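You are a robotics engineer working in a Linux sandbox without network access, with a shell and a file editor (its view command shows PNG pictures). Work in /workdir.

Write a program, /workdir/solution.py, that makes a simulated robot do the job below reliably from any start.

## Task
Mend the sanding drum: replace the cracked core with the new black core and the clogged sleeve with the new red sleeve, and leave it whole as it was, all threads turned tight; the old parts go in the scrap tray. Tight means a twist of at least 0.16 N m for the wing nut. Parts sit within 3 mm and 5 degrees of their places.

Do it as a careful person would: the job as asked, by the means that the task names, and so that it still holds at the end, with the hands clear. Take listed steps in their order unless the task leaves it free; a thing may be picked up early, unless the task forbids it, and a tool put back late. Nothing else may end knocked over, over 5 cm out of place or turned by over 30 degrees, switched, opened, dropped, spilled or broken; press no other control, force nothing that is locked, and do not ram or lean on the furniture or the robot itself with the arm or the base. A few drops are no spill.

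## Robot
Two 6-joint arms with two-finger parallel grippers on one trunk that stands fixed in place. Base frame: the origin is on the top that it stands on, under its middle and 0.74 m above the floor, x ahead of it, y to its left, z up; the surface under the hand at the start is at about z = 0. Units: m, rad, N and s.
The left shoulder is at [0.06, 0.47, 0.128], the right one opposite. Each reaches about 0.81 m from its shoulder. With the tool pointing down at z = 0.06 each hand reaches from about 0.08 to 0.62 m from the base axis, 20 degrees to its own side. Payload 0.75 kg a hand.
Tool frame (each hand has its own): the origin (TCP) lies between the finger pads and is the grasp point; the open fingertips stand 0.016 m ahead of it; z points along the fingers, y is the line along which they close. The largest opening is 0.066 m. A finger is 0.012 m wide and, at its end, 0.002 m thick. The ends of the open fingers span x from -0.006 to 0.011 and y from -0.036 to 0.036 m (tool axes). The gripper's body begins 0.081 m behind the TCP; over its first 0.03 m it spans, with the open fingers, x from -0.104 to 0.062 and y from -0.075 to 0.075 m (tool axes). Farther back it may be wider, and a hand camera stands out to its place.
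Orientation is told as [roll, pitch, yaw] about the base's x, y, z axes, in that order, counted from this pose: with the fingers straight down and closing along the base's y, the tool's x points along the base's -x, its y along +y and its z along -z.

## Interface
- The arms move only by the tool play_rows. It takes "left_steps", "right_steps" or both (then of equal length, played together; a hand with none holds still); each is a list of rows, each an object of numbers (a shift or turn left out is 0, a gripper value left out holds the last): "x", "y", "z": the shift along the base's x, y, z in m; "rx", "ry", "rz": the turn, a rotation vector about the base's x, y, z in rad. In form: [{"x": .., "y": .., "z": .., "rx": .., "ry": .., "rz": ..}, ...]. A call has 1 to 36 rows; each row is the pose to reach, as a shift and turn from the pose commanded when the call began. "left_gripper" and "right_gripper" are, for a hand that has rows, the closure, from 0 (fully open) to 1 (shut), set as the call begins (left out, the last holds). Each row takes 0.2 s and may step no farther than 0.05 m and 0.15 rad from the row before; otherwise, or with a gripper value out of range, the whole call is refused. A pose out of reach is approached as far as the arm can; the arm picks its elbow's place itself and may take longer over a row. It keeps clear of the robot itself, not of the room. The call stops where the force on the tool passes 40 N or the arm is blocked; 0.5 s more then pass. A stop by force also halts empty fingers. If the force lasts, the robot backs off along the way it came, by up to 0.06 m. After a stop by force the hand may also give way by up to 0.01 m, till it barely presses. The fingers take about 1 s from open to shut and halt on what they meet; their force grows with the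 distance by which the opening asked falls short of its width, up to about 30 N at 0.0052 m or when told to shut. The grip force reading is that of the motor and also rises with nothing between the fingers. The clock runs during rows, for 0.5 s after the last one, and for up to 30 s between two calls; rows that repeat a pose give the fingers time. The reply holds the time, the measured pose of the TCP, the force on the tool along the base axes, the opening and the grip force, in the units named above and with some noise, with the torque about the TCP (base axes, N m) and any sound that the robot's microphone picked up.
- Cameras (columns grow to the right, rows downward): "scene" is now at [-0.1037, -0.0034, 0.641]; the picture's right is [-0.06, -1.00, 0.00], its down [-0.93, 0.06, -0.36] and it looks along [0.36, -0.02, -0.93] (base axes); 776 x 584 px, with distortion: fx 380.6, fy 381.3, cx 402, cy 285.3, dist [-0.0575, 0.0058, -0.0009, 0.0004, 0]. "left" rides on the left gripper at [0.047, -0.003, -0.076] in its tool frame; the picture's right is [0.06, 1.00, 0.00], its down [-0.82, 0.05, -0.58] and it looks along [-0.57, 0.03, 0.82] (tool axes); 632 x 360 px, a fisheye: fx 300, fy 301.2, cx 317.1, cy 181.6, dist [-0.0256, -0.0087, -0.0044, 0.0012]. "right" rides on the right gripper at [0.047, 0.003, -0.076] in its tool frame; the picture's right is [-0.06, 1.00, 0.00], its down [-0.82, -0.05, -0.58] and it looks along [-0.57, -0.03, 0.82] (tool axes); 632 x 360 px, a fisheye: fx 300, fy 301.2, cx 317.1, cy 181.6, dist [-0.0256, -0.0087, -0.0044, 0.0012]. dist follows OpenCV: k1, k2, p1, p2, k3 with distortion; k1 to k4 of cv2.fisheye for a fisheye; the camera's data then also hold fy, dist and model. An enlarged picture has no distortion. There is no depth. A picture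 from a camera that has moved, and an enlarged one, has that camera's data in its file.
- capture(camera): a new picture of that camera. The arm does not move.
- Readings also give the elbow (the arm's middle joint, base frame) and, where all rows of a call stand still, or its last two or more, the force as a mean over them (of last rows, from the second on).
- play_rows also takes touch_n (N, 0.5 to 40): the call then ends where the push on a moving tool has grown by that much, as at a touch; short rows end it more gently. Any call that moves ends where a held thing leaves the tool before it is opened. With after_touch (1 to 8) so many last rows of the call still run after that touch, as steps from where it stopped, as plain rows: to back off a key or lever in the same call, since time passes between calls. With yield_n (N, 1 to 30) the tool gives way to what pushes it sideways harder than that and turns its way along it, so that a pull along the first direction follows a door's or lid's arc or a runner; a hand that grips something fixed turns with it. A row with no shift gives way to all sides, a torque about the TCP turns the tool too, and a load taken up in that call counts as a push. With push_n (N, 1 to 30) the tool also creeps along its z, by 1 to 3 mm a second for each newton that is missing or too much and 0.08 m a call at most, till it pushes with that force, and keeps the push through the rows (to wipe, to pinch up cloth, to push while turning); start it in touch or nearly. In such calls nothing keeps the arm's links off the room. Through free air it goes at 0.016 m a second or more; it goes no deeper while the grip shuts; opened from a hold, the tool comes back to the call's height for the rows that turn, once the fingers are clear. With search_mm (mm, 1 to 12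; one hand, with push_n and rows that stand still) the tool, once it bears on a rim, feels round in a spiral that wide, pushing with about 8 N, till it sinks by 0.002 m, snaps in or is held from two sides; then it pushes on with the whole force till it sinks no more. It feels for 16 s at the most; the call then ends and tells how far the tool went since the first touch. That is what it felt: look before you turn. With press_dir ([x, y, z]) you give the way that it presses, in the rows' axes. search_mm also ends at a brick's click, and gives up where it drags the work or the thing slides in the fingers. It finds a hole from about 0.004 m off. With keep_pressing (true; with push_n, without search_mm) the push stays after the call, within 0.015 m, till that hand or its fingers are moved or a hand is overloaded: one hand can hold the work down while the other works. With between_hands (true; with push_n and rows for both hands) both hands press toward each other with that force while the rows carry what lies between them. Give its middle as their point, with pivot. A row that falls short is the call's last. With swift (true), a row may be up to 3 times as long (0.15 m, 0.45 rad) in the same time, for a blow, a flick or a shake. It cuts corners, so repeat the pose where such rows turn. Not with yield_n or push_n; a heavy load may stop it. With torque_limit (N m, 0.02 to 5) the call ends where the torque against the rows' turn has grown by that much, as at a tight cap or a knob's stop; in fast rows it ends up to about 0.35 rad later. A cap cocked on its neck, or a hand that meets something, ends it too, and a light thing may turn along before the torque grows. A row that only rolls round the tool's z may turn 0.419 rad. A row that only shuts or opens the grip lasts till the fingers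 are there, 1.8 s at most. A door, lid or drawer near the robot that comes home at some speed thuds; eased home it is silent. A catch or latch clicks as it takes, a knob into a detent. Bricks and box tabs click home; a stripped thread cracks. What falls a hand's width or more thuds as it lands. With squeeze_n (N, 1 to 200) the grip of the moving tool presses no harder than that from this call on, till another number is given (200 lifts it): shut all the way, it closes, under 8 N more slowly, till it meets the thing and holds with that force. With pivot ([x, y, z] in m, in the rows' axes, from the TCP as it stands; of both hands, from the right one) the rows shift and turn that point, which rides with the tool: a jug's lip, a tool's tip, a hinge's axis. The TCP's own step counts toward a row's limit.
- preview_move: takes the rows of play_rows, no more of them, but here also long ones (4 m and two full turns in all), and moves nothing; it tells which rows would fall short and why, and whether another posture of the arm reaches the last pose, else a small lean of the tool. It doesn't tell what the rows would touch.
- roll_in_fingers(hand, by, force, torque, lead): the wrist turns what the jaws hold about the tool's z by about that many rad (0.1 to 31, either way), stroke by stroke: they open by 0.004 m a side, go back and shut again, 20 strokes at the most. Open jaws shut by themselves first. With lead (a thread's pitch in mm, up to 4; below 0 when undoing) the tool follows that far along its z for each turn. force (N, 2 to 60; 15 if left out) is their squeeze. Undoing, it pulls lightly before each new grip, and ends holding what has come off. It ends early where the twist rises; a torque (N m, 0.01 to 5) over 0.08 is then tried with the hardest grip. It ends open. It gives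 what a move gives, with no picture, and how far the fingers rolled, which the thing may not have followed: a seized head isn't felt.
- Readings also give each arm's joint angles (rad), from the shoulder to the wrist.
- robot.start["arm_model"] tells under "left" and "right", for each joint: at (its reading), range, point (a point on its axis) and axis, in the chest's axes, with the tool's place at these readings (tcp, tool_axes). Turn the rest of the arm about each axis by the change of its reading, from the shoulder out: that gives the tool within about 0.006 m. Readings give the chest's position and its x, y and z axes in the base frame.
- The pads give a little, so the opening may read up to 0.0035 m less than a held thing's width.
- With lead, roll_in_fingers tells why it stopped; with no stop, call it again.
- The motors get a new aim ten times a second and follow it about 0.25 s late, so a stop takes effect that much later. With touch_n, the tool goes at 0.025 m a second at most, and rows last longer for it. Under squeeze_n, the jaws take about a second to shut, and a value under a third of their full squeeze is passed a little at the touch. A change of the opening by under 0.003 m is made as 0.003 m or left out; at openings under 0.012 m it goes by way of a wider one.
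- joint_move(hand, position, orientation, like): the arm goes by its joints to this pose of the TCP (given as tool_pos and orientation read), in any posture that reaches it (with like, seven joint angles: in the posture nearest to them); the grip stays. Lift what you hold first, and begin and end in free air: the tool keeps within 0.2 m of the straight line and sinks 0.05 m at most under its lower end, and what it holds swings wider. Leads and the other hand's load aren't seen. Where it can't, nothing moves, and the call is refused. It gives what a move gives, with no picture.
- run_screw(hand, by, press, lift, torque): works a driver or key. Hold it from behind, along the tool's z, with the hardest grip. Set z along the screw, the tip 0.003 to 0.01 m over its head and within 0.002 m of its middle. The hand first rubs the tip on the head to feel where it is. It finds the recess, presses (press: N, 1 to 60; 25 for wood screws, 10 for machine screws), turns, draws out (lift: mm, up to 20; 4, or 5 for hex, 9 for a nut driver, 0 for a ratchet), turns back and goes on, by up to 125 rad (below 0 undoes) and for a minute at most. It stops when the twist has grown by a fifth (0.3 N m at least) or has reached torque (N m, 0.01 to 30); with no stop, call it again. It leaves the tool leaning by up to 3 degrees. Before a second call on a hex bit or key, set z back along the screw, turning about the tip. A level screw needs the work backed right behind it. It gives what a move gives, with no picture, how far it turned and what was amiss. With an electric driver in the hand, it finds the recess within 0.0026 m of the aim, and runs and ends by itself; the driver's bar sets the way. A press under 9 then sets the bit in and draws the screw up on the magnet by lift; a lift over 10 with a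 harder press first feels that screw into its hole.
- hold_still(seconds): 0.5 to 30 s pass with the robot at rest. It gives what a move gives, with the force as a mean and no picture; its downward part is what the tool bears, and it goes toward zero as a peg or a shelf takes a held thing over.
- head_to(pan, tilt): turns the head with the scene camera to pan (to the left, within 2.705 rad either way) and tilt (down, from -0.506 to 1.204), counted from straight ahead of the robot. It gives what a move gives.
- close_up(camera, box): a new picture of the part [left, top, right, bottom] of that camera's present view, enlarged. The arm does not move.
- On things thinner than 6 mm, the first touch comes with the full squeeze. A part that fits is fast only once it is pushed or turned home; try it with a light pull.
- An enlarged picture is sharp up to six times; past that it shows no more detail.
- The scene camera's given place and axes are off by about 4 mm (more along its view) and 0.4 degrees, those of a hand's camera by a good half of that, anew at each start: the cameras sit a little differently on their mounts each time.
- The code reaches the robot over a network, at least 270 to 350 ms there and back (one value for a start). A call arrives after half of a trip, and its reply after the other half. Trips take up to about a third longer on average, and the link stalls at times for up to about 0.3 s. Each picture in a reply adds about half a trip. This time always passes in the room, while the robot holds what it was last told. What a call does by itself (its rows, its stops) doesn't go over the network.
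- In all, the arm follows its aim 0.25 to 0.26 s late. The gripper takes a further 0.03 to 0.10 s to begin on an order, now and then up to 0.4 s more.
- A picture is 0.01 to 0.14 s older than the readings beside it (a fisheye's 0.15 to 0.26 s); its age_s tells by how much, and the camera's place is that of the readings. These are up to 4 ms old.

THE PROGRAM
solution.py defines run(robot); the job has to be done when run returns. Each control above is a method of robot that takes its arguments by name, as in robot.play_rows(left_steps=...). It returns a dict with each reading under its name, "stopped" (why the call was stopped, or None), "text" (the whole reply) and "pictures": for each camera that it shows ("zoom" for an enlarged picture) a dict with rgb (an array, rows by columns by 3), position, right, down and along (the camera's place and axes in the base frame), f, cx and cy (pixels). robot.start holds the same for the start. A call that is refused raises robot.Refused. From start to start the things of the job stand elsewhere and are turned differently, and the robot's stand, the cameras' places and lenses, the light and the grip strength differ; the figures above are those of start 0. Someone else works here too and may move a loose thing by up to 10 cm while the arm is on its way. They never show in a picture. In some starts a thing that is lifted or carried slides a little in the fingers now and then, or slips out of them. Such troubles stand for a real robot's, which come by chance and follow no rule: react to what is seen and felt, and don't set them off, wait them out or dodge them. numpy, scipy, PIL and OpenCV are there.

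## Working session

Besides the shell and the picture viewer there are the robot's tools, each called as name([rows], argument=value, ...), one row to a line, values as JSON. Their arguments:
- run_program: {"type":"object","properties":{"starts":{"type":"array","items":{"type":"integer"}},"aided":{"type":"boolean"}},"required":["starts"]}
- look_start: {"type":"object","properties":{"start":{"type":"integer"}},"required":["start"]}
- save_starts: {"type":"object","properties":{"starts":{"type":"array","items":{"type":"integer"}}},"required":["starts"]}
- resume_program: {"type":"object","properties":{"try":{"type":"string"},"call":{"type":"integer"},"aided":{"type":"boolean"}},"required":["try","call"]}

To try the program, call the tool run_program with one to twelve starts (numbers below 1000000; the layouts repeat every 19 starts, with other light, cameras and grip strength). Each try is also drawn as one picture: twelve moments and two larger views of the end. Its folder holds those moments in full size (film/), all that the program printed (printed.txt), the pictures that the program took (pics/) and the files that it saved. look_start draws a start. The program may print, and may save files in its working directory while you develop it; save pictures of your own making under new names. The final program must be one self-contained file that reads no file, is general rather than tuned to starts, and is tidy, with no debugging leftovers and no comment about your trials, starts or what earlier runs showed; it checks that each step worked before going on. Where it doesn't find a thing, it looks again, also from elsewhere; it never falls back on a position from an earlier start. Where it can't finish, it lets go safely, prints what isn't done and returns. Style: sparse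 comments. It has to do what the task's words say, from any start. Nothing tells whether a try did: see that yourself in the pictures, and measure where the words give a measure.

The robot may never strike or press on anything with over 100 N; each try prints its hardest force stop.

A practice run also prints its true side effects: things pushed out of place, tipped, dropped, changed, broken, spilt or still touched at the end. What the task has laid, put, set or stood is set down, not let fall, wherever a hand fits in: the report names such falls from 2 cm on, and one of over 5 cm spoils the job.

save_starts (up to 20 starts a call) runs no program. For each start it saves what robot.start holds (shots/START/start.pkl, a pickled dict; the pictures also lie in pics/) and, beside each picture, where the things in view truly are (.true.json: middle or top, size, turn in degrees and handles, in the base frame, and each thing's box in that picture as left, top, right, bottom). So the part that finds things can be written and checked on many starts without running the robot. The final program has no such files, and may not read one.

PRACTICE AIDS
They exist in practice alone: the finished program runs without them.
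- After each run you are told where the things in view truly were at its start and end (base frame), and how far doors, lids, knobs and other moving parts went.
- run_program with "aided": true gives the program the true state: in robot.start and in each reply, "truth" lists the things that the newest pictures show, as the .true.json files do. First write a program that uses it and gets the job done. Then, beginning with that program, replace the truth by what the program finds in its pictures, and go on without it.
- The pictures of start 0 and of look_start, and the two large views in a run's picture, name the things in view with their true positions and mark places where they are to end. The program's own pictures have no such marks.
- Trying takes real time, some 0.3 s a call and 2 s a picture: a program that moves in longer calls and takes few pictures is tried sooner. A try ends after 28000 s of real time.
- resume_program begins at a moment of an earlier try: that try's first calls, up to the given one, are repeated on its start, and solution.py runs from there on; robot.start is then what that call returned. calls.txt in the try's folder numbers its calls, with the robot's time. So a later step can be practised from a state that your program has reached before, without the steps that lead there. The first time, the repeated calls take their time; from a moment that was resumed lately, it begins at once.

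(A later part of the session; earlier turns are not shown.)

```bash
cd /workdir; d=$(ls -d runs/* | tail -1); cat $d/printed.txt; ls $d $d/pics
```

```text
<class 'list'>
time: 3.3
left_tool_pos: [0.3497, 0.3317, 0.3108]
left_orientation: [0.007, 0.012, -0.002]
left_force: [2.0, -1.7, 2.4]
left_torque: [0.1, 0.14, 0.01]
left_grip_width: 0.066
left_finger_force: 0.0
left_joint angles: [0.445, -0.084, 0.0, 1.389, 0.0, 1.85, 0.443]
left_elbow: [0.0911, 0.455, 0.432]
right_tool_pos: [0.1987, -0.0102, 0.2566]
right_orientation: [-0.014, -0.005, 0.002]
right_force: [-4.4, -12.8, -6.5]
right_torque: [0.21, 0.04, 0.04]
right_grip_width: 0.066
right_finger_force: 0.0
right_joint angles: [1.281, 0.51, 0.0, 0.737, -0.009, 1.908, 1.276]
right_elbow: [0.117, -0.2801, 0.361]
right joints allow a turn about the tool's z of: [1.745, -4.189]
chest position: [0.0001, -0.0001, 0.1281]
chest axes: [[1.0, 0.0, 0.0], [0.0, 1.0, 0.0], [0.0, 0.0, 1.0]]
head pan, tilt: [-0.061, 1.201]
dict_keys(['stopped', 'text', 'time', 'left_tool_pos', 'left_orientation', 'left_force', 'left_torque', 'left_grip_width', 'left_finger_force', 'left_joint angles', 'left_elbow', 'right_tool_pos', 'right_orientation', 'right_force', 'right_torque', 'right_grip_width', 'right_finger_force', 'right_joint angles', 'right_elbow', "right joints allow a turn about the tool's z of", 'chest position', 'chest axes', 'head pan, tilt', 'truth', 'pictures']) dict_keys([])
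2 corr t 4.5 p [0.2002, -0.0095, 0.26] o [-0.003, -0.004, 0.0] F [-4.3, -13.1, -6.7] T [0.22, -0.12, -0.06] w 0.066 ff 0.0 stop None
3 corr t 5.8 p [0.2004, -0.0095, 0.26] o [-0.003, -0.002, 0.0] F [-1.7, -5.2, -1.0] T [-0.17, -0.01, -0.07] w 0.066 ff 0.0 stop None
4 corr t 7.0 p [0.2003, -0.0078, 0.253] o [-0.007, 0.003, 0.0] F [3.5, 13.0, 6.5] T [-0.21, -0.01, -0.01] w 0.066 ff 0.0 stop None
5 corr t 8.3 p [0.1997, -0.0102, 0.2595] o [-0.007, 0.003, 0.0] F [-2.0, -5.7, -4.6] T [0.17, -0.13, -0.02] w 0.066 ff 0.1 stop None
taken dict_keys(['stopped', 'text', 'taken', 'truth', 'pictures'])
7 z0.22 t 10.2 p [0.2008, -0.0097, 0.2168] o [-0.004, 0.004, -0.002] F [4.9, 15.5, 4.4] T [-0.14, 0.01, 0.02] w 0.066 ff 0.1 stop None
8 z0.22 t 11.4 p [0.2004, -0.0107, 0.2205] o [0.003, 0.0, -0.002] F [3.9, 10.1, 2.2] T [-0.07, -0.02, 0.0] w 0.066 ff 0.1 stop None
9 z0.22 t 12.7 p [0.2004, -0.0107, 0.2208] o [0.005, 0.0, -0.002] F [0.5, 2.7, -2.0] T [0.13, -0.06, -0.03] w 0.066 ff 0.1 stop None
11 z0.19 t 14.6 p [0.1994, -0.0095, 0.1891] o [-0.004, 0.004, 0.0] F [4.5, 14.3, 3.1] T [-0.13, 0.1, -0.02] w 0.066 ff 0.0 stop None
12 z0.19 t 15.9 p [0.2002, -0.0097, 0.1905] o [0.003, -0.004, 0.0] F [4.7, 14.4, 4.3] T [-0.14, 0.09, -0.01] w 0.066 ff 0.0 stop None
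13 z0.19 t 17.1 p [0.1996, -0.0111, 0.1905] o [-0.004, -0.002, 0.0] F [0.5, -0.7, -4.1] T [0.16, 0.01, 0.03] w 0.066 ff 0.0 stop None
18 ax0 +1 t 20.4 p [0.1997, -0.0112, 0.1916] o [-0.002, -0.003, 0.002] F [1.0, 1.1, -2.5] T [0.16, 0.0, -0.01] w 0.066 ff 0.2 stop None
19 ax0 +1 t 21.6 p [0.1998, -0.0111, 0.1919] o [-0.002, -0.003, 0.002] F [-0.3, -0.3, -3.1] T [0.15, 0.03, -0.01] w 0.066 ff 0.0 stop None
20 ax0 +1 t 22.8 p [0.2009, -0.0118, 0.1923] o [-0.002, -0.003, 0.0] F [-0.4, -0.9, -2.3] T [-0.01, 0.06, 0.0] w 0.066 ff 0.0 stop None
21 ax0 +1 t 24.1 p [0.2012, -0.0118, 0.1925] o [-0.002, -0.003, 0.0] F [0.4, 1.5, -2.6] T [0.0, 0.06, -0.02] w 0.066 ff 0.0 stop None
22 ax0 +1 t 25.3 p [0.2029, -0.0122, 0.1926] o [0.0, -0.003, 0.0] F [-1.8, -1.6, -1.6] T [0.09, -0.01, -0.02] w 0.066 ff 0.1 stop None
23 ax0 +1 t 26.6 p [0.2031, -0.0122, 0.1928] o [0.0, -0.003, 0.0] F [-0.6, -0.7, -2.3] T [0.17, -0.02, -0.02] w 0.066 ff 0.0 stop None
24 ax0 +1 t 27.8 p [0.2045, -0.0128, 0.1931] o [0.0, -0.003, 0.0] F [-2.0, -3.3, -4.0] T [0.17, 0.01, -0.05] w 0.066 ff 0.2 stop None
25 ax0 +1 t 29.1 p [0.2057, -0.0127, 0.1941] o [0.002, -0.005, 0.0] F [-1.7, -6.2, -3.9] T [0.18, -0.05, 0.0] w 0.066 ff 0.1 stop None
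26 ax0 -1 t 30.3 p [0.2055, -0.0127, 0.1948] o [0.004, -0.005, 0.0] F [-0.2, -2.4, -3.1] T [0.09, 0.04, 0.01] w 0.066 ff 0.1 stop None
27 ax0 -1 t 31.5 p [0.2051, -0.0125, 0.195] o [0.004, -0.005, 0.0] F [0.4, -1.5, -1.5] T [0.09, 0.03, 0.02] w 0.066 ff 0.0 stop None
28 ax0 -1 t 32.8 p [0.205, -0.0122, 0.1952] o [0.004, -0.005, 0.002] F [-0.8, -2.6, -3.2] T [0.17, -0.03, 0.02] w 0.066 ff 0.0 stop None
29 ax0 -1 t 34.0 p [0.2035, -0.012, 0.1955] o [0.004, -0.005, 0.002] F [2.0, 6.1, 2.4] T [-0.05, 0.09, -0.01] w 0.066 ff 0.0 stop None
30 ax0 -1 t 35.3 p [0.2022, -0.0114, 0.1951] o [0.004, -0.005, 0.002] F [3.6, 8.3, 3.4] T [-0.16, 0.1, 0.02] w 0.066 ff 0.1 stop None
31 ax0 -1 t 36.5 p [0.2021, -0.0114, 0.1951] o [0.004, -0.005, 0.002] F [2.8, 8.0, 3.6] T [-0.18, 0.1, 0.03] w 0.066 ff 0.1 stop None
32 ax0 -1 t 37.8 p [0.2008, -0.0113, 0.1948] o [0.002, -0.005, 0.002] F [3.6, 9.1, 3.2] T [-0.11, 0.09, -0.01] w 0.066 ff 0.0 stop None
33 ax0 -1 t 39.0 p [0.2009, -0.0118, 0.1939] o [0.0, -0.005, 0.002] F [3.1, 10.7, 2.8] T [-0.14, 0.12, 0.04] w 0.066 ff 0.0 stop None
34 ax1 +1 t 40.3 p [0.2005, -0.0117, 0.194] o [0.0, -0.005, 0.002] F [0.5, -2.2, -1.9] T [0.1, -0.02, 0.01] w 0.066 ff 0.0 stop None
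35 ax1 +1 t 41.5 p [0.2, -0.0111, 0.1953] o [0.004, -0.005, 0.002] F [-2.7, -6.4, -4.6] T [0.17, -0.01, 0.02] w 0.066 ff 0.1 stop None
36 ax1 +1 t 42.8 p [0.1994, -0.0103, 0.1974] o [0.008, -0.007, 0.002] F [-2.6, -9.2, -4.9] T [0.19, -0.07, 0.02] w 0.066 ff 0.0 stop None
37 ax1 +1 t 44.0 p [0.1995, -0.0097, 0.1979] o [0.01, -0.007, 0.002] F [-3.4, -10.8, -4.8] T [0.2, -0.04, 0.05] w 0.066 ff 0.0 stop None
38 ax1 +1 t 45.3 p [0.1998, -0.0089, 0.2002] o [0.012, -0.008, 0.002] F [-3.3, -11.2, -4.0] T [0.2, -0.01, 0.02] w 0.066 ff 0.0 stop None
39 ax1 +1 t 46.5 p [0.1993, -0.0086, 0.2002] o [0.012, -0.008, 0.002] F [-1.9, -6.2, -0.9] T [-0.05, 0.06, 0.05] w 0.066 ff 0.1 stop None
40 ax1 +1 t 47.8 p [0.1994, -0.0076, 0.1992] o [0.012, -0.008, 0.002] F [-3.0, -10.9, -4.0] T [0.19, -0.03, 0.02] w 0.066 ff 0.1 stop None
41 ax1 +1 t 49.1 p [0.1992, -0.0059, 0.1993] o [0.012, -0.008, 0.002] F [-3.0, -10.7, -4.2] T [0.16, -0.01, 0.03] w 0.066 ff 0.1 stop None
42 ax1 -1 t 50.3 p [0.1992, -0.0058, 0.1992] o [0.012, -0.008, 0.002] F [1.4, 5.6, 3.0] T [-0.16, 0.07, 0.03] w 0.066 ff 0.2 stop None
43 ax1 -1 t 51.6 p [0.1992, -0.0059, 0.199] o [0.01, -0.007, 0.002] F [1.2, 3.8, 2.6] T [-0.17, 0.07, 0.02] w 0.066 ff 0.1 stop None
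44 ax1 -1 t 52.9 p [0.1989, -0.0066, 0.1974] o [0.007, -0.007, 0.002] F [1.9, 7.1, 3.2] T [-0.18, 0.08, 0.01] w 0.066 ff 0.0 stop None
45 ax1 -1 t 54.1 p [0.1988, -0.0068, 0.1956] o [0.005, -0.005, 0.002] F [1.9, 9.7, 3.5] T [-0.16, 0.06, -0.02] w 0.066 ff 0.1 stop None
46 ax1 -1 t 55.3 p [0.1989, -0.008, 0.1932] o [0.0, -0.005, 0.002] F [3.4, 11.1, 3.5] T [-0.13, 0.03, -0.01] w 0.066 ff 0.1 stop None
47 ax1 -1 t 56.5 p [0.1985, -0.0087, 0.1909] o [-0.005, -0.004, 0.002] F [4.9, 12.9, 3.0] T [-0.17, 0.06, -0.02] w 0.066 ff 0.1 stop None
48 ax1 -1 t 57.8 p [0.1985, -0.0092, 0.1903] o [-0.007, -0.003, 0.002] F [3.9, 14.1, 3.1] T [-0.19, 0.05, 0.0] w 0.066 ff 0.1 stop None
49 ax1 -1 t 59.0 p [0.1979, -0.0109, 0.1897] o [-0.007, -0.003, 0.002] F [2.9, 12.0, 2.7] T [-0.07, 0.05, 0.02] w 0.066 ff 0.0 stop None
50 ax2 +1 t 60.3 p [0.198, -0.011, 0.19] o [-0.007, -0.003, 0.002] F [2.7, 7.7, -0.1] T [0.01, 0.02, 0.0] w 0.066 ff 0.1 stop None
51 ax2 +1 t 61.5 p [0.1979, -0.0118, 0.1909] o [-0.009, -0.002, 0.002] F [1.0, 0.3, -4.4] T [0.19, -0.01, -0.01] w 0.066 ff 0.0 stop None
52 ax2 +1 t 62.7 p [0.1978, -0.0119, 0.1916] o [-0.009, -0.002, 0.002] F [-0.1, -0.7, -4.9] T [0.2, -0.03, 0.0] w 0.066 ff 0.0 stop None
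53 ax2 +1 t 64.0 p [0.198, -0.0117, 0.1937] o [-0.007, -0.003, 0.002] F [0.4, -1.3, -3.6] T [0.17, -0.01, 0.0] w 0.066 ff 0.0 stop None
54 ax2 +1 t 65.2 p [0.198, -0.0118, 0.1941] o [-0.007, -0.003, 0.002] F [-0.4, 0.6, -3.2] T [0.19, -0.05, -0.05] w 0.066 ff 0.1 stop None
55 ax2 +1 t 66.5 p [0.1977, -0.0124, 0.1951] o [-0.009, -0.002, 0.002] F [0.9, -1.2, -3.8] T [0.19, -0.03, -0.02] w 0.066 ff 0.1 stop None
56 ax2 +1 t 67.7 p [0.1977, -0.0124, 0.1955] o [-0.007, -0.003, 0.002] F [0.0, -1.3, -3.3] T [0.16, -0.01, -0.05] w 0.066 ff 0.0 stop None
57 ax2 +1 t 69.0 p [0.198, -0.0122, 0.1988] o [-0.004, -0.003, 0.0] F [-0.7, -3.3, -3.7] T [0.18, -0.01, -0.01] w 0.066 ff 0.0 stop None
58 ax2 -1 t 70.2 p [0.1981, -0.0121, 0.1992] o [-0.004, -0.003, 0.0] F [-1.0, -2.0, -4.2] T [0.14, -0.08, -0.03] w 0.066 ff 0.0 stop None
59 ax2 -1 t 71.5 p [0.1978, -0.012, 0.1996] o [-0.004, -0.003, 0.0] F [-1.4, -2.9, -3.3] T [0.07, -0.02, 0.02] w 0.066 ff 0.0 stop None
60 ax2 -1 t 72.7 p [0.1983, -0.0114, 0.1999] o [0.002, -0.005, 0.0] F [2.7, 9.9, 4.0] T [-0.16, 0.07, -0.05] w 0.066 ff 0.0 stop None
61 ax2 -1 t 73.9 p [0.1984, -0.0114, 0.1983] o [0.0, -0.005, 0.0] F [2.9, 9.5, 2.4] T [-0.19, 0.07, -0.01] w 0.066 ff 0.0 stop None
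62 ax2 -1 t 75.2 p [0.1983, -0.0115, 0.1976] o [0.0, -0.005, 0.0] F [2.7, 9.9, 3.3] T [-0.16, 0.06, -0.01] w 0.066 ff 0.1 stop None
63 ax2 -1 t 76.4 p [0.1988, -0.011, 0.1971] o [0.004, -0.005, 0.0] F [3.1, 9.6, 4.3] T [-0.18, 0.08, -0.03] w 0.066 ff 0.0 stop None
64 ax2 -1 t 77.7 p [0.1988, -0.0111, 0.197] o [0.004, -0.005, 0.0] F [2.1, 7.9, 3.0] T [-0.17, 0.04, -0.02] w 0.066 ff 0.0 stop None
65 ax2 -1 t 78.9 p [0.1986, -0.0112, 0.1943] o [0.002, -0.005, 0.0] F [3.0, 9.7, 4.1] T [-0.16, 0.04, -0.03] w 0.066 ff 0.1 stop None
time: 80.8
left_tool_pos: [0.3499, 0.3315, 0.3108]
left_orientation: [0.004, 0.009, -0.002]
left_force: [-0.8, 0.3, 0.4]
left_mean force: [-0.1, -0.07, 0.09]
left_torque: [0.01, 0.03, -0.03]
left_grip_width: 0.066
left_finger_force: 0.0
left_joint angles: [0.445, -0.086, 0.0, 1.391, 0.0, 1.847, 0.443]
left_elbow: [0.09, 0.456, 0.4319]
right_tool_pos: [0.1986, -0.0114, 0.1943]
right_orientation: [0.002, -0.005, 0.0]
right_force: [2.1, 8.0, 3.2]
right_mean force: [2.66, 9.09, 3.14]
right_torque: [-0.14, 0.04, -0.01]
right_grip_width: 0.066
right_finger_force: 0.0
right_joint angles: [1.279, 0.429, 0.0, 1.08, -0.003, 1.628, 1.278]
right_elbow: [0.1109, -0.2979, 0.3761]
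chest position: [0.0001, -0.0001, 0.1281]
chest axes: [[1.0, 0.0, 0.0], [0.0, 1.0, 0.0], [0.0, 0.0, 1.0]]
head pan, tilt: [-0.061, 1.201]
runs/003_start0:
calls.txt
film
film.png
log.pkl
pics
printed.txt
solution.py

runs/003_start0/pics:
000_left.json
000_left.png
000_right.json
000_right.png
000_scene.json
000_scene.png
007_right.json
007_right.png
012_right.json
012_right.png
017_right.json
017_right.png
018_scene.json
018_scene.png
019_zoom.json
019_zoom.png
020_zoom.json
020_zoom.png
```

View /workdir/runs/003_start0/film.png

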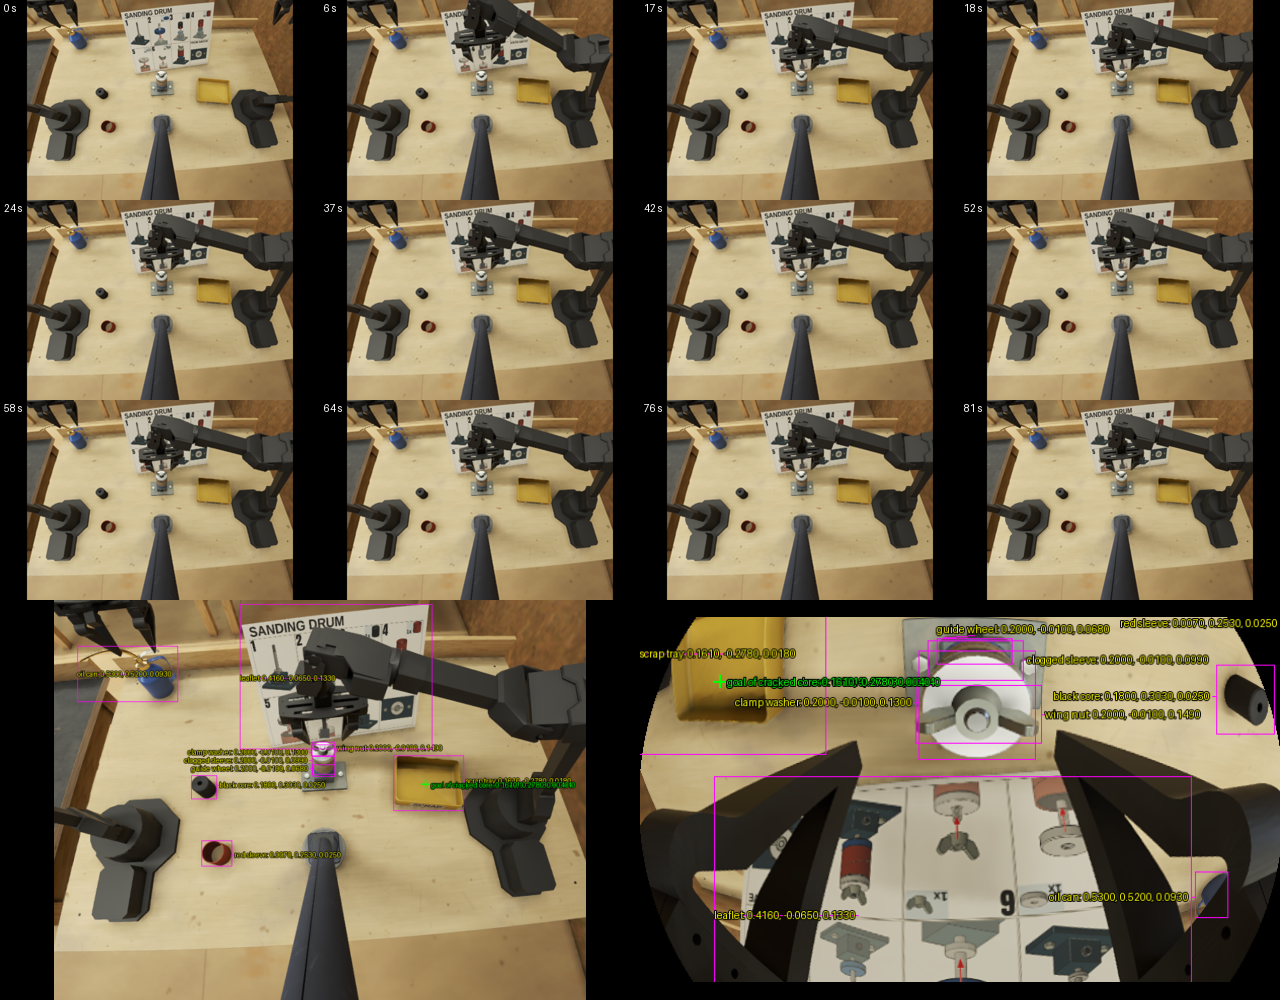

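```bash
cd /workdir/dev; cat > mont.py <<'EOF'
import cv2, numpy as np, sys, glob
def mont(files, cols=2, out='/tmp/a.png', w=None, label=True):
    g=[]
    for f in files:
        i=cv2.imread(f) if isinstance(f,str) else f.copy()
        if w: i=cv2.resize(i,(w,int(i.shape[0]*w/i.shape[1])),interpolation=cv2.INTER_AREA)
        if label and isinstance(f,str): cv2.putText(i,f.split('/')[-1],(5,18),0,0.55,(0,255,0),2)
        g.append(i)
    W=max(i.shape[1] for i in g)
    rows=[]
    for k in range(0,len(g),cols):
        r=g[k:k+cols]; H=max(i.shape[0] for i in r)
        row=np.zeros((H,W*cols,3),np.uint8)
        for j,i in enumerate(r): row[:i.shape[0],j*W:j*W+i.shape[1]]=i
        rows.append(row)
    cv2.imwrite(out,np.vstack(rows))
if __name__=='__main__':
    cols=int(sys.argv[1]); w=int(sys.argv[2])
    mont(sys.argv[3:],cols,w=w or None)
EOF
cd ../runs/003_start0/pics; python3 /workdir/dev/mont.py 2 0 007_right.png 012_right.png 017_right.png 020_zoom.png 018_scene.png 019_zoom.png; cat 017_right.json; cat 020_zoom.json
```

```text
{"position": [0.1528, -0.0073, 0.2669], "right": [0.0607, 0.9982, -0.0045], "down": [0.815, -0.047, 0.5776], "along": [0.5762, -0.0387, -0.8163], "f": 300.0, "cx": 317.1, "cy": 181.6, "fy": 301.2, "dist": [-0.0256, -0.0087, -0.0044, 0.0012], "model": "fisheye", "age_s": 0.185}{"position": [0.1527, -0.0073, 0.2673], "right": [0.0606, 0.9982, -0.0036], "down": [0.8148, -0.0474, 0.5778], "along": [0.5765, -0.038, -0.8162], "f": 573.8, "cx": 307.5, "cy": 517.8, "age_s": 0.179}
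```

View /tmp/a.png

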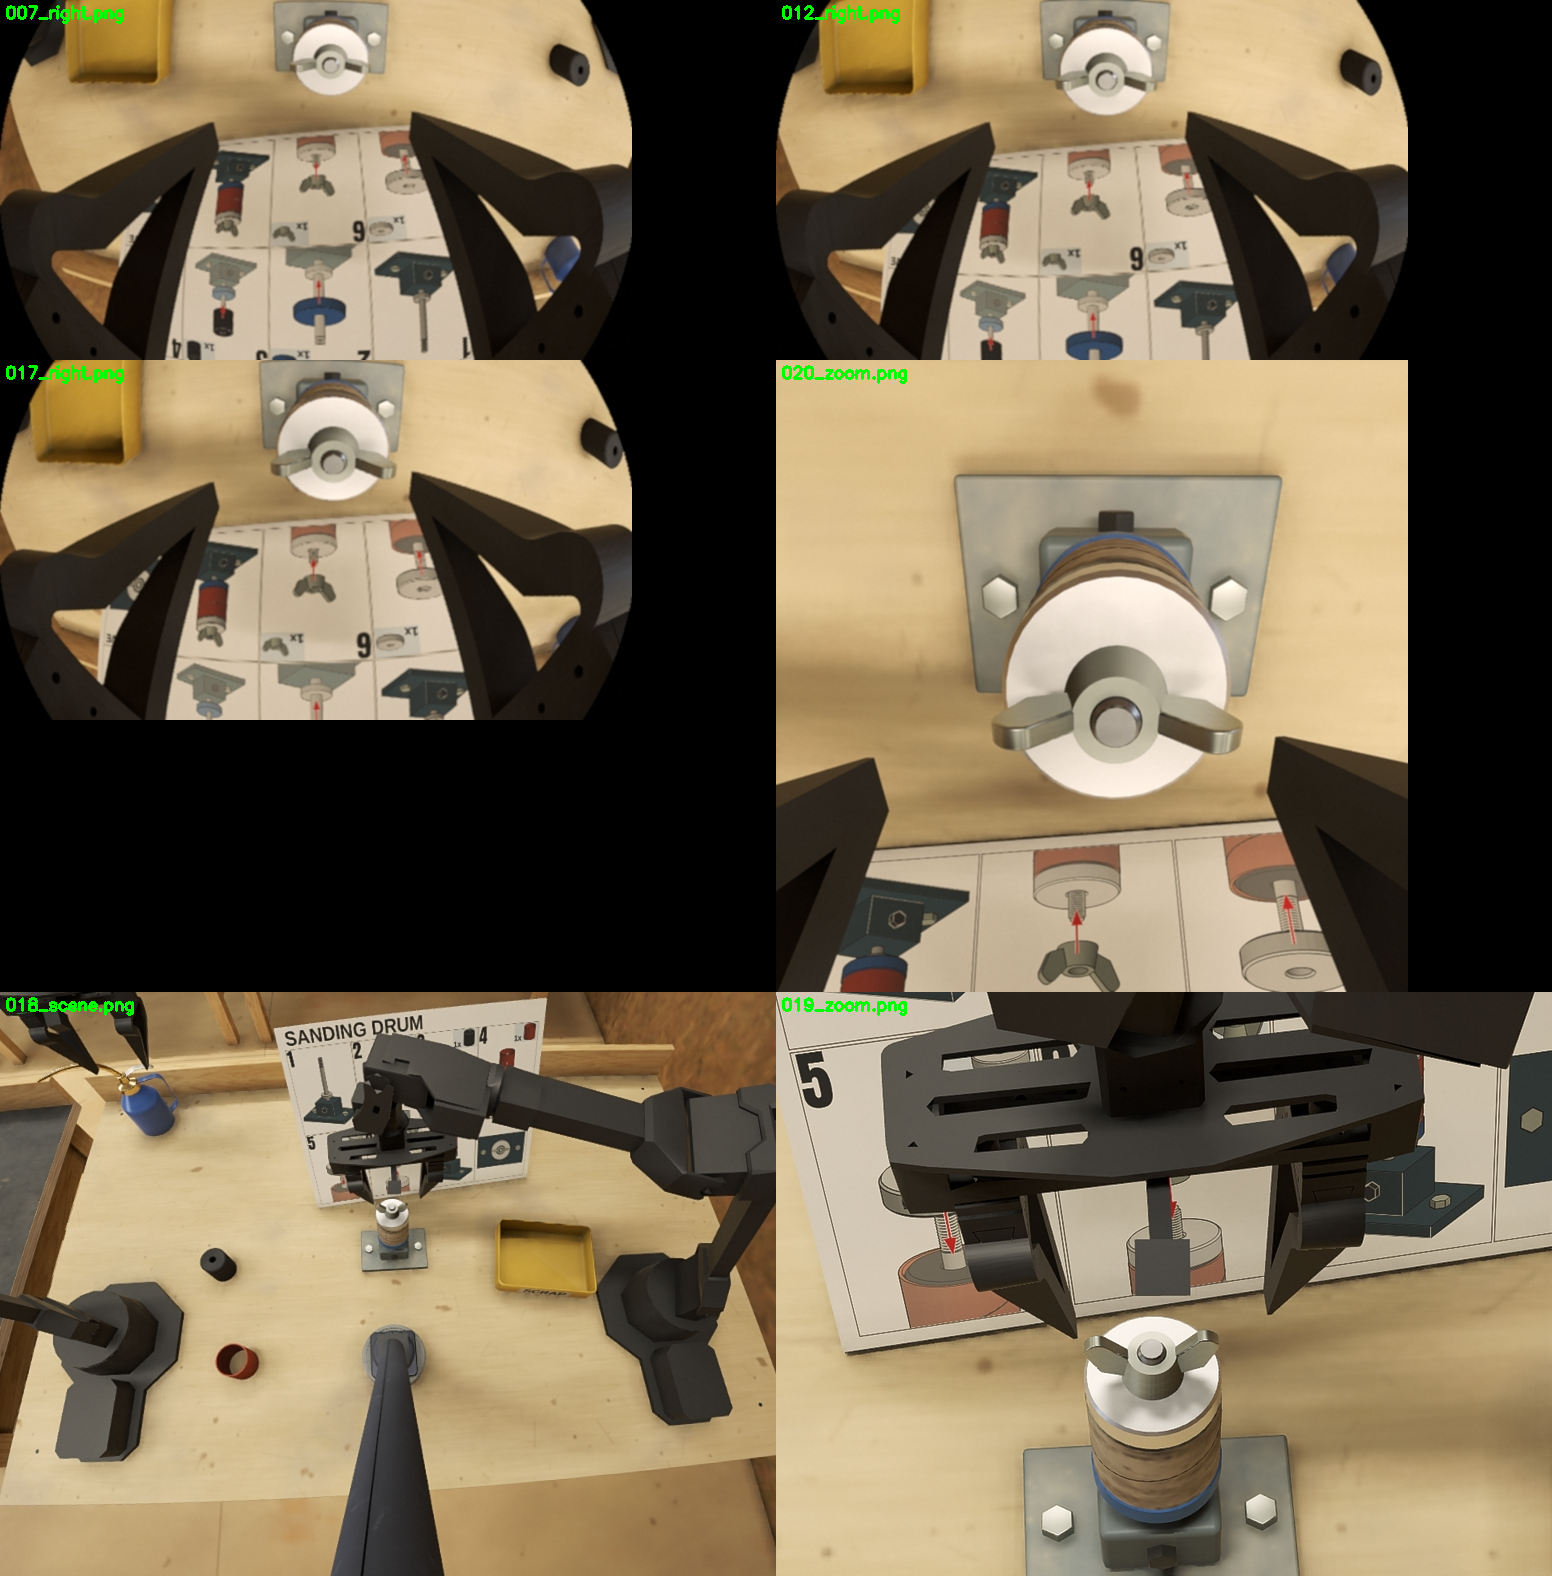

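```bash
cd /workdir/dev; cat > vis0.py <<'EOF'
import numpy as np, cv2, json
from scipy.spatial.transform import Rotation as Rot
np.set_printoptions(precision=4, suppress=True, linewidth=200)
def load(path):
    d=json.load(open(path.replace('.png','.json')))
    d['rgb']=cv2.imread(path)[:,:,::-1].copy()
    return d
def camR(d):
    R=np.array([d['right'],d['down'],d['along']]).T
    u,s,v=np.linalg.svd(R); return u@v
def ray(d,u,v):
    return camR(d)@np.array([(u-d['cx'])/d['f'],(v-d['cy'])/d['f'],1])
def onz(d,u,v,z):
    r=ray(d,u,v); p=np.array(d['position']); return p+r*(z-p[2])/r[2]
def crop(path,box,k,out='/tmp/a.png',grid=20):
    i=cv2.imread(path)[box[1]:box[3],box[0]:box[2]]
    i=cv2.resize(i,None,fx=k,fy=k,interpolation=cv2.INTER_CUBIC)
    for x in range((box[0]//grid+1)*grid,box[2],grid):
        X=int((x-box[0]+.5)*k); cv2.line(i,(X,0),(X,8),(0,0,255),1); cv2.putText(i,str(x),(X-12,20),0,0.35,(0,0,255),1)
    for y in range((box[1]//grid+1)*grid,box[3],grid):
        Y=int((y-box[1]+.5)*k); cv2.line(i,(0,Y),(8,Y),(0,0,255),1); cv2.putText(i,str(y),(10,Y+4),0,0.35,(0,0,255),1)
    cv2.imwrite(out,i)
EOF
python3 -c "
from vis0 import *
d=load('../runs/002_start0/pics/006_zoom.png')
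for n,(u,v,z) in dict(c1=(167,289,.008),c2=(580,267,.008),c3=(601,516,.008),c4=(174,540,.008),c3b=(601,528,0),c4b=(176,552,0),b1=(220,397,.014),b2=(539,380,.014),tip=(369,131,.154),bl1=(287,418,.046),bl2=(474,410,.046),bl3=(295,476,.008),bl4=(475,468,.008)).items():
    print(n,onz(d,u,v,z)-[.2,-.01,0])
crop('../runs/002_start0/pics/007_zoom.png',(180,40,560,560),2.5)
"
```

```text
c1 [0.0385 0.0632 0.008 ]
c2 [ 0.0384 -0.0567  0.008 ]
c3 [-0.0401 -0.0561  0.008 ]
c4 [-0.0402  0.0629  0.008 ]
c3b [-0.0405 -0.0566  0.    ]
c4b [-0.0405  0.0631  0.    ]
b1 [0.0001 0.0485 0.014 ]
b2 [-0.0001 -0.0416  0.014 ]
tip [-0.0025  0.0032  0.154 ]
bl1 [-0.0227  0.0287  0.046 ]
bl2 [-0.0234 -0.0212  0.046 ]
bl3 [-0.0228  0.0286  0.008 ]
bl4 [-0.0234 -0.022   0.008 ]
```

View /tmp/a.png

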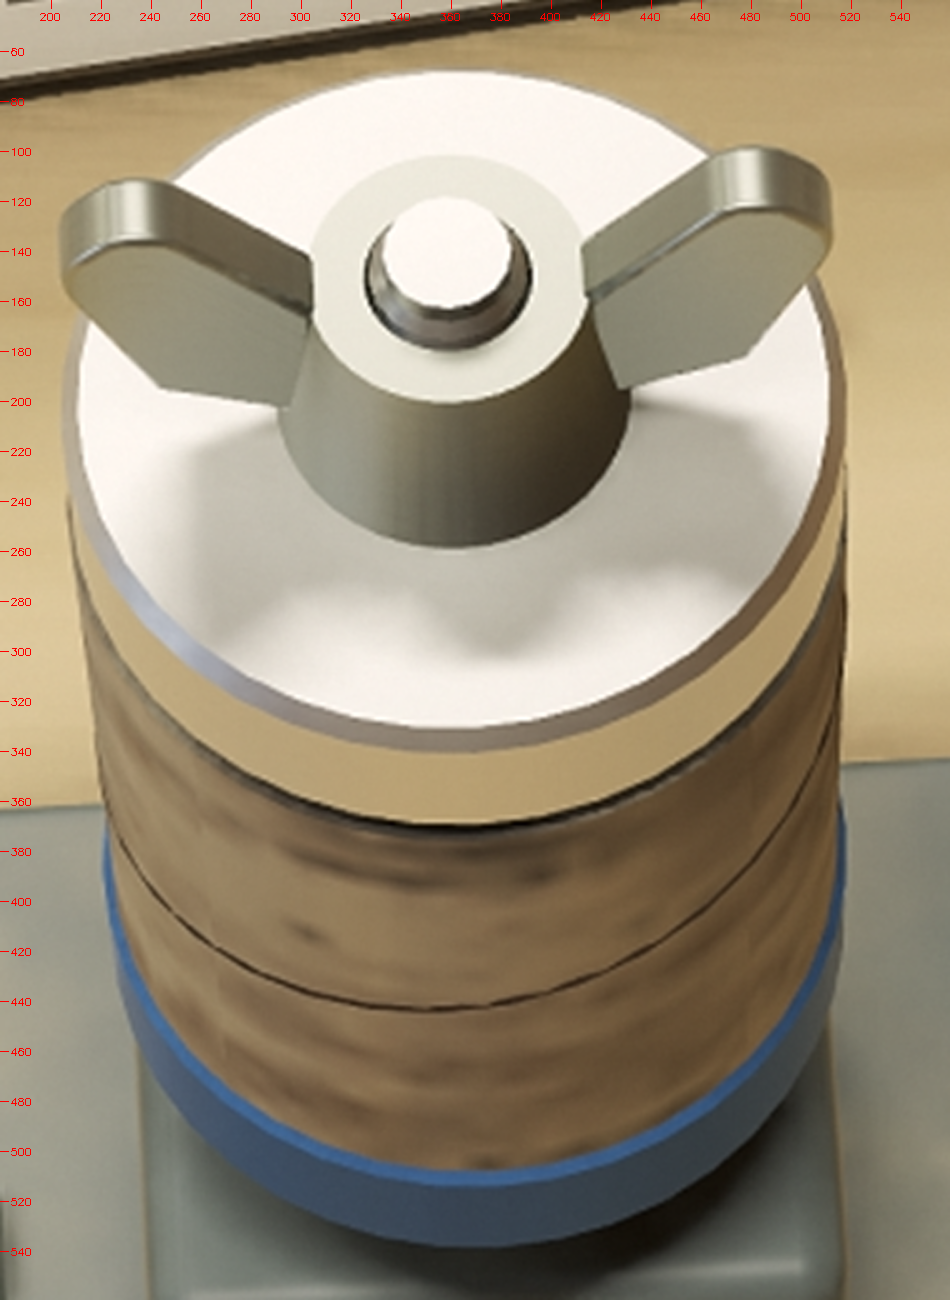

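```bash
cd /workdir/dev; python3 -c "
from vis0 import *
from scipy.optimize import least_squares
d=load('../runs/003_start0/pics/020_zoom.png')
P=np.array([[-.04,-.06,.008],[-.04,.06,.008],[.04,-.06,.008],[.04,.06,.008],[0,-.045,.014],[0,.045,.014],[0,0,.154],[-.0245,0,.136],[.0245,0,.136]])+[.2,-.01,0]
U=np.array([[955,477],[1282,478],[976,692],[1247,695],[999,598],[1230,599],[1116,725],[1117,577],[1115,796]])-[776,360]
R=camR(d); p=np.array(d['position'])
def res(x):
    Q=(P-p-x[:3])@(Rot.from_rotvec(x[3:]).as_matrix()@R)
    return (np.c_[d['f']*Q[:,0]/Q[:,2]+d['cx'],d['f']*Q[:,1]/Q[:,2]+d['cy']]-U).ravel()
s=least_squares(res,np.zeros(6)); print(s.x[:3],np.degrees(s.x[3:]),s.fun)
tcp=np.array([0.1996, -0.0111, 0.1905]); print(p+s.x[:3]+Rot.from_rotvec(s.x[3:]).as_matrix()@(tcp-p)-tcp)
crop('../runs/003_start0/pics/020_zoom.png',(150,90,540,480),3)
"
```

```text
[ 0.0056 -0.0047 -0.0022] [-2.0533  0.0003  3.3571] [-0.5954 -0.2938 -0.0191 -2.0213  1.8688  1.1531 -0.7097  0.9587  2.3366  0.39   -2.6414  0.4972 -0.0575  1.63    2.0866 -1.2028 -2.538  -0.6879]
[ 0.0058 -0.0047 -0.002 ]
```

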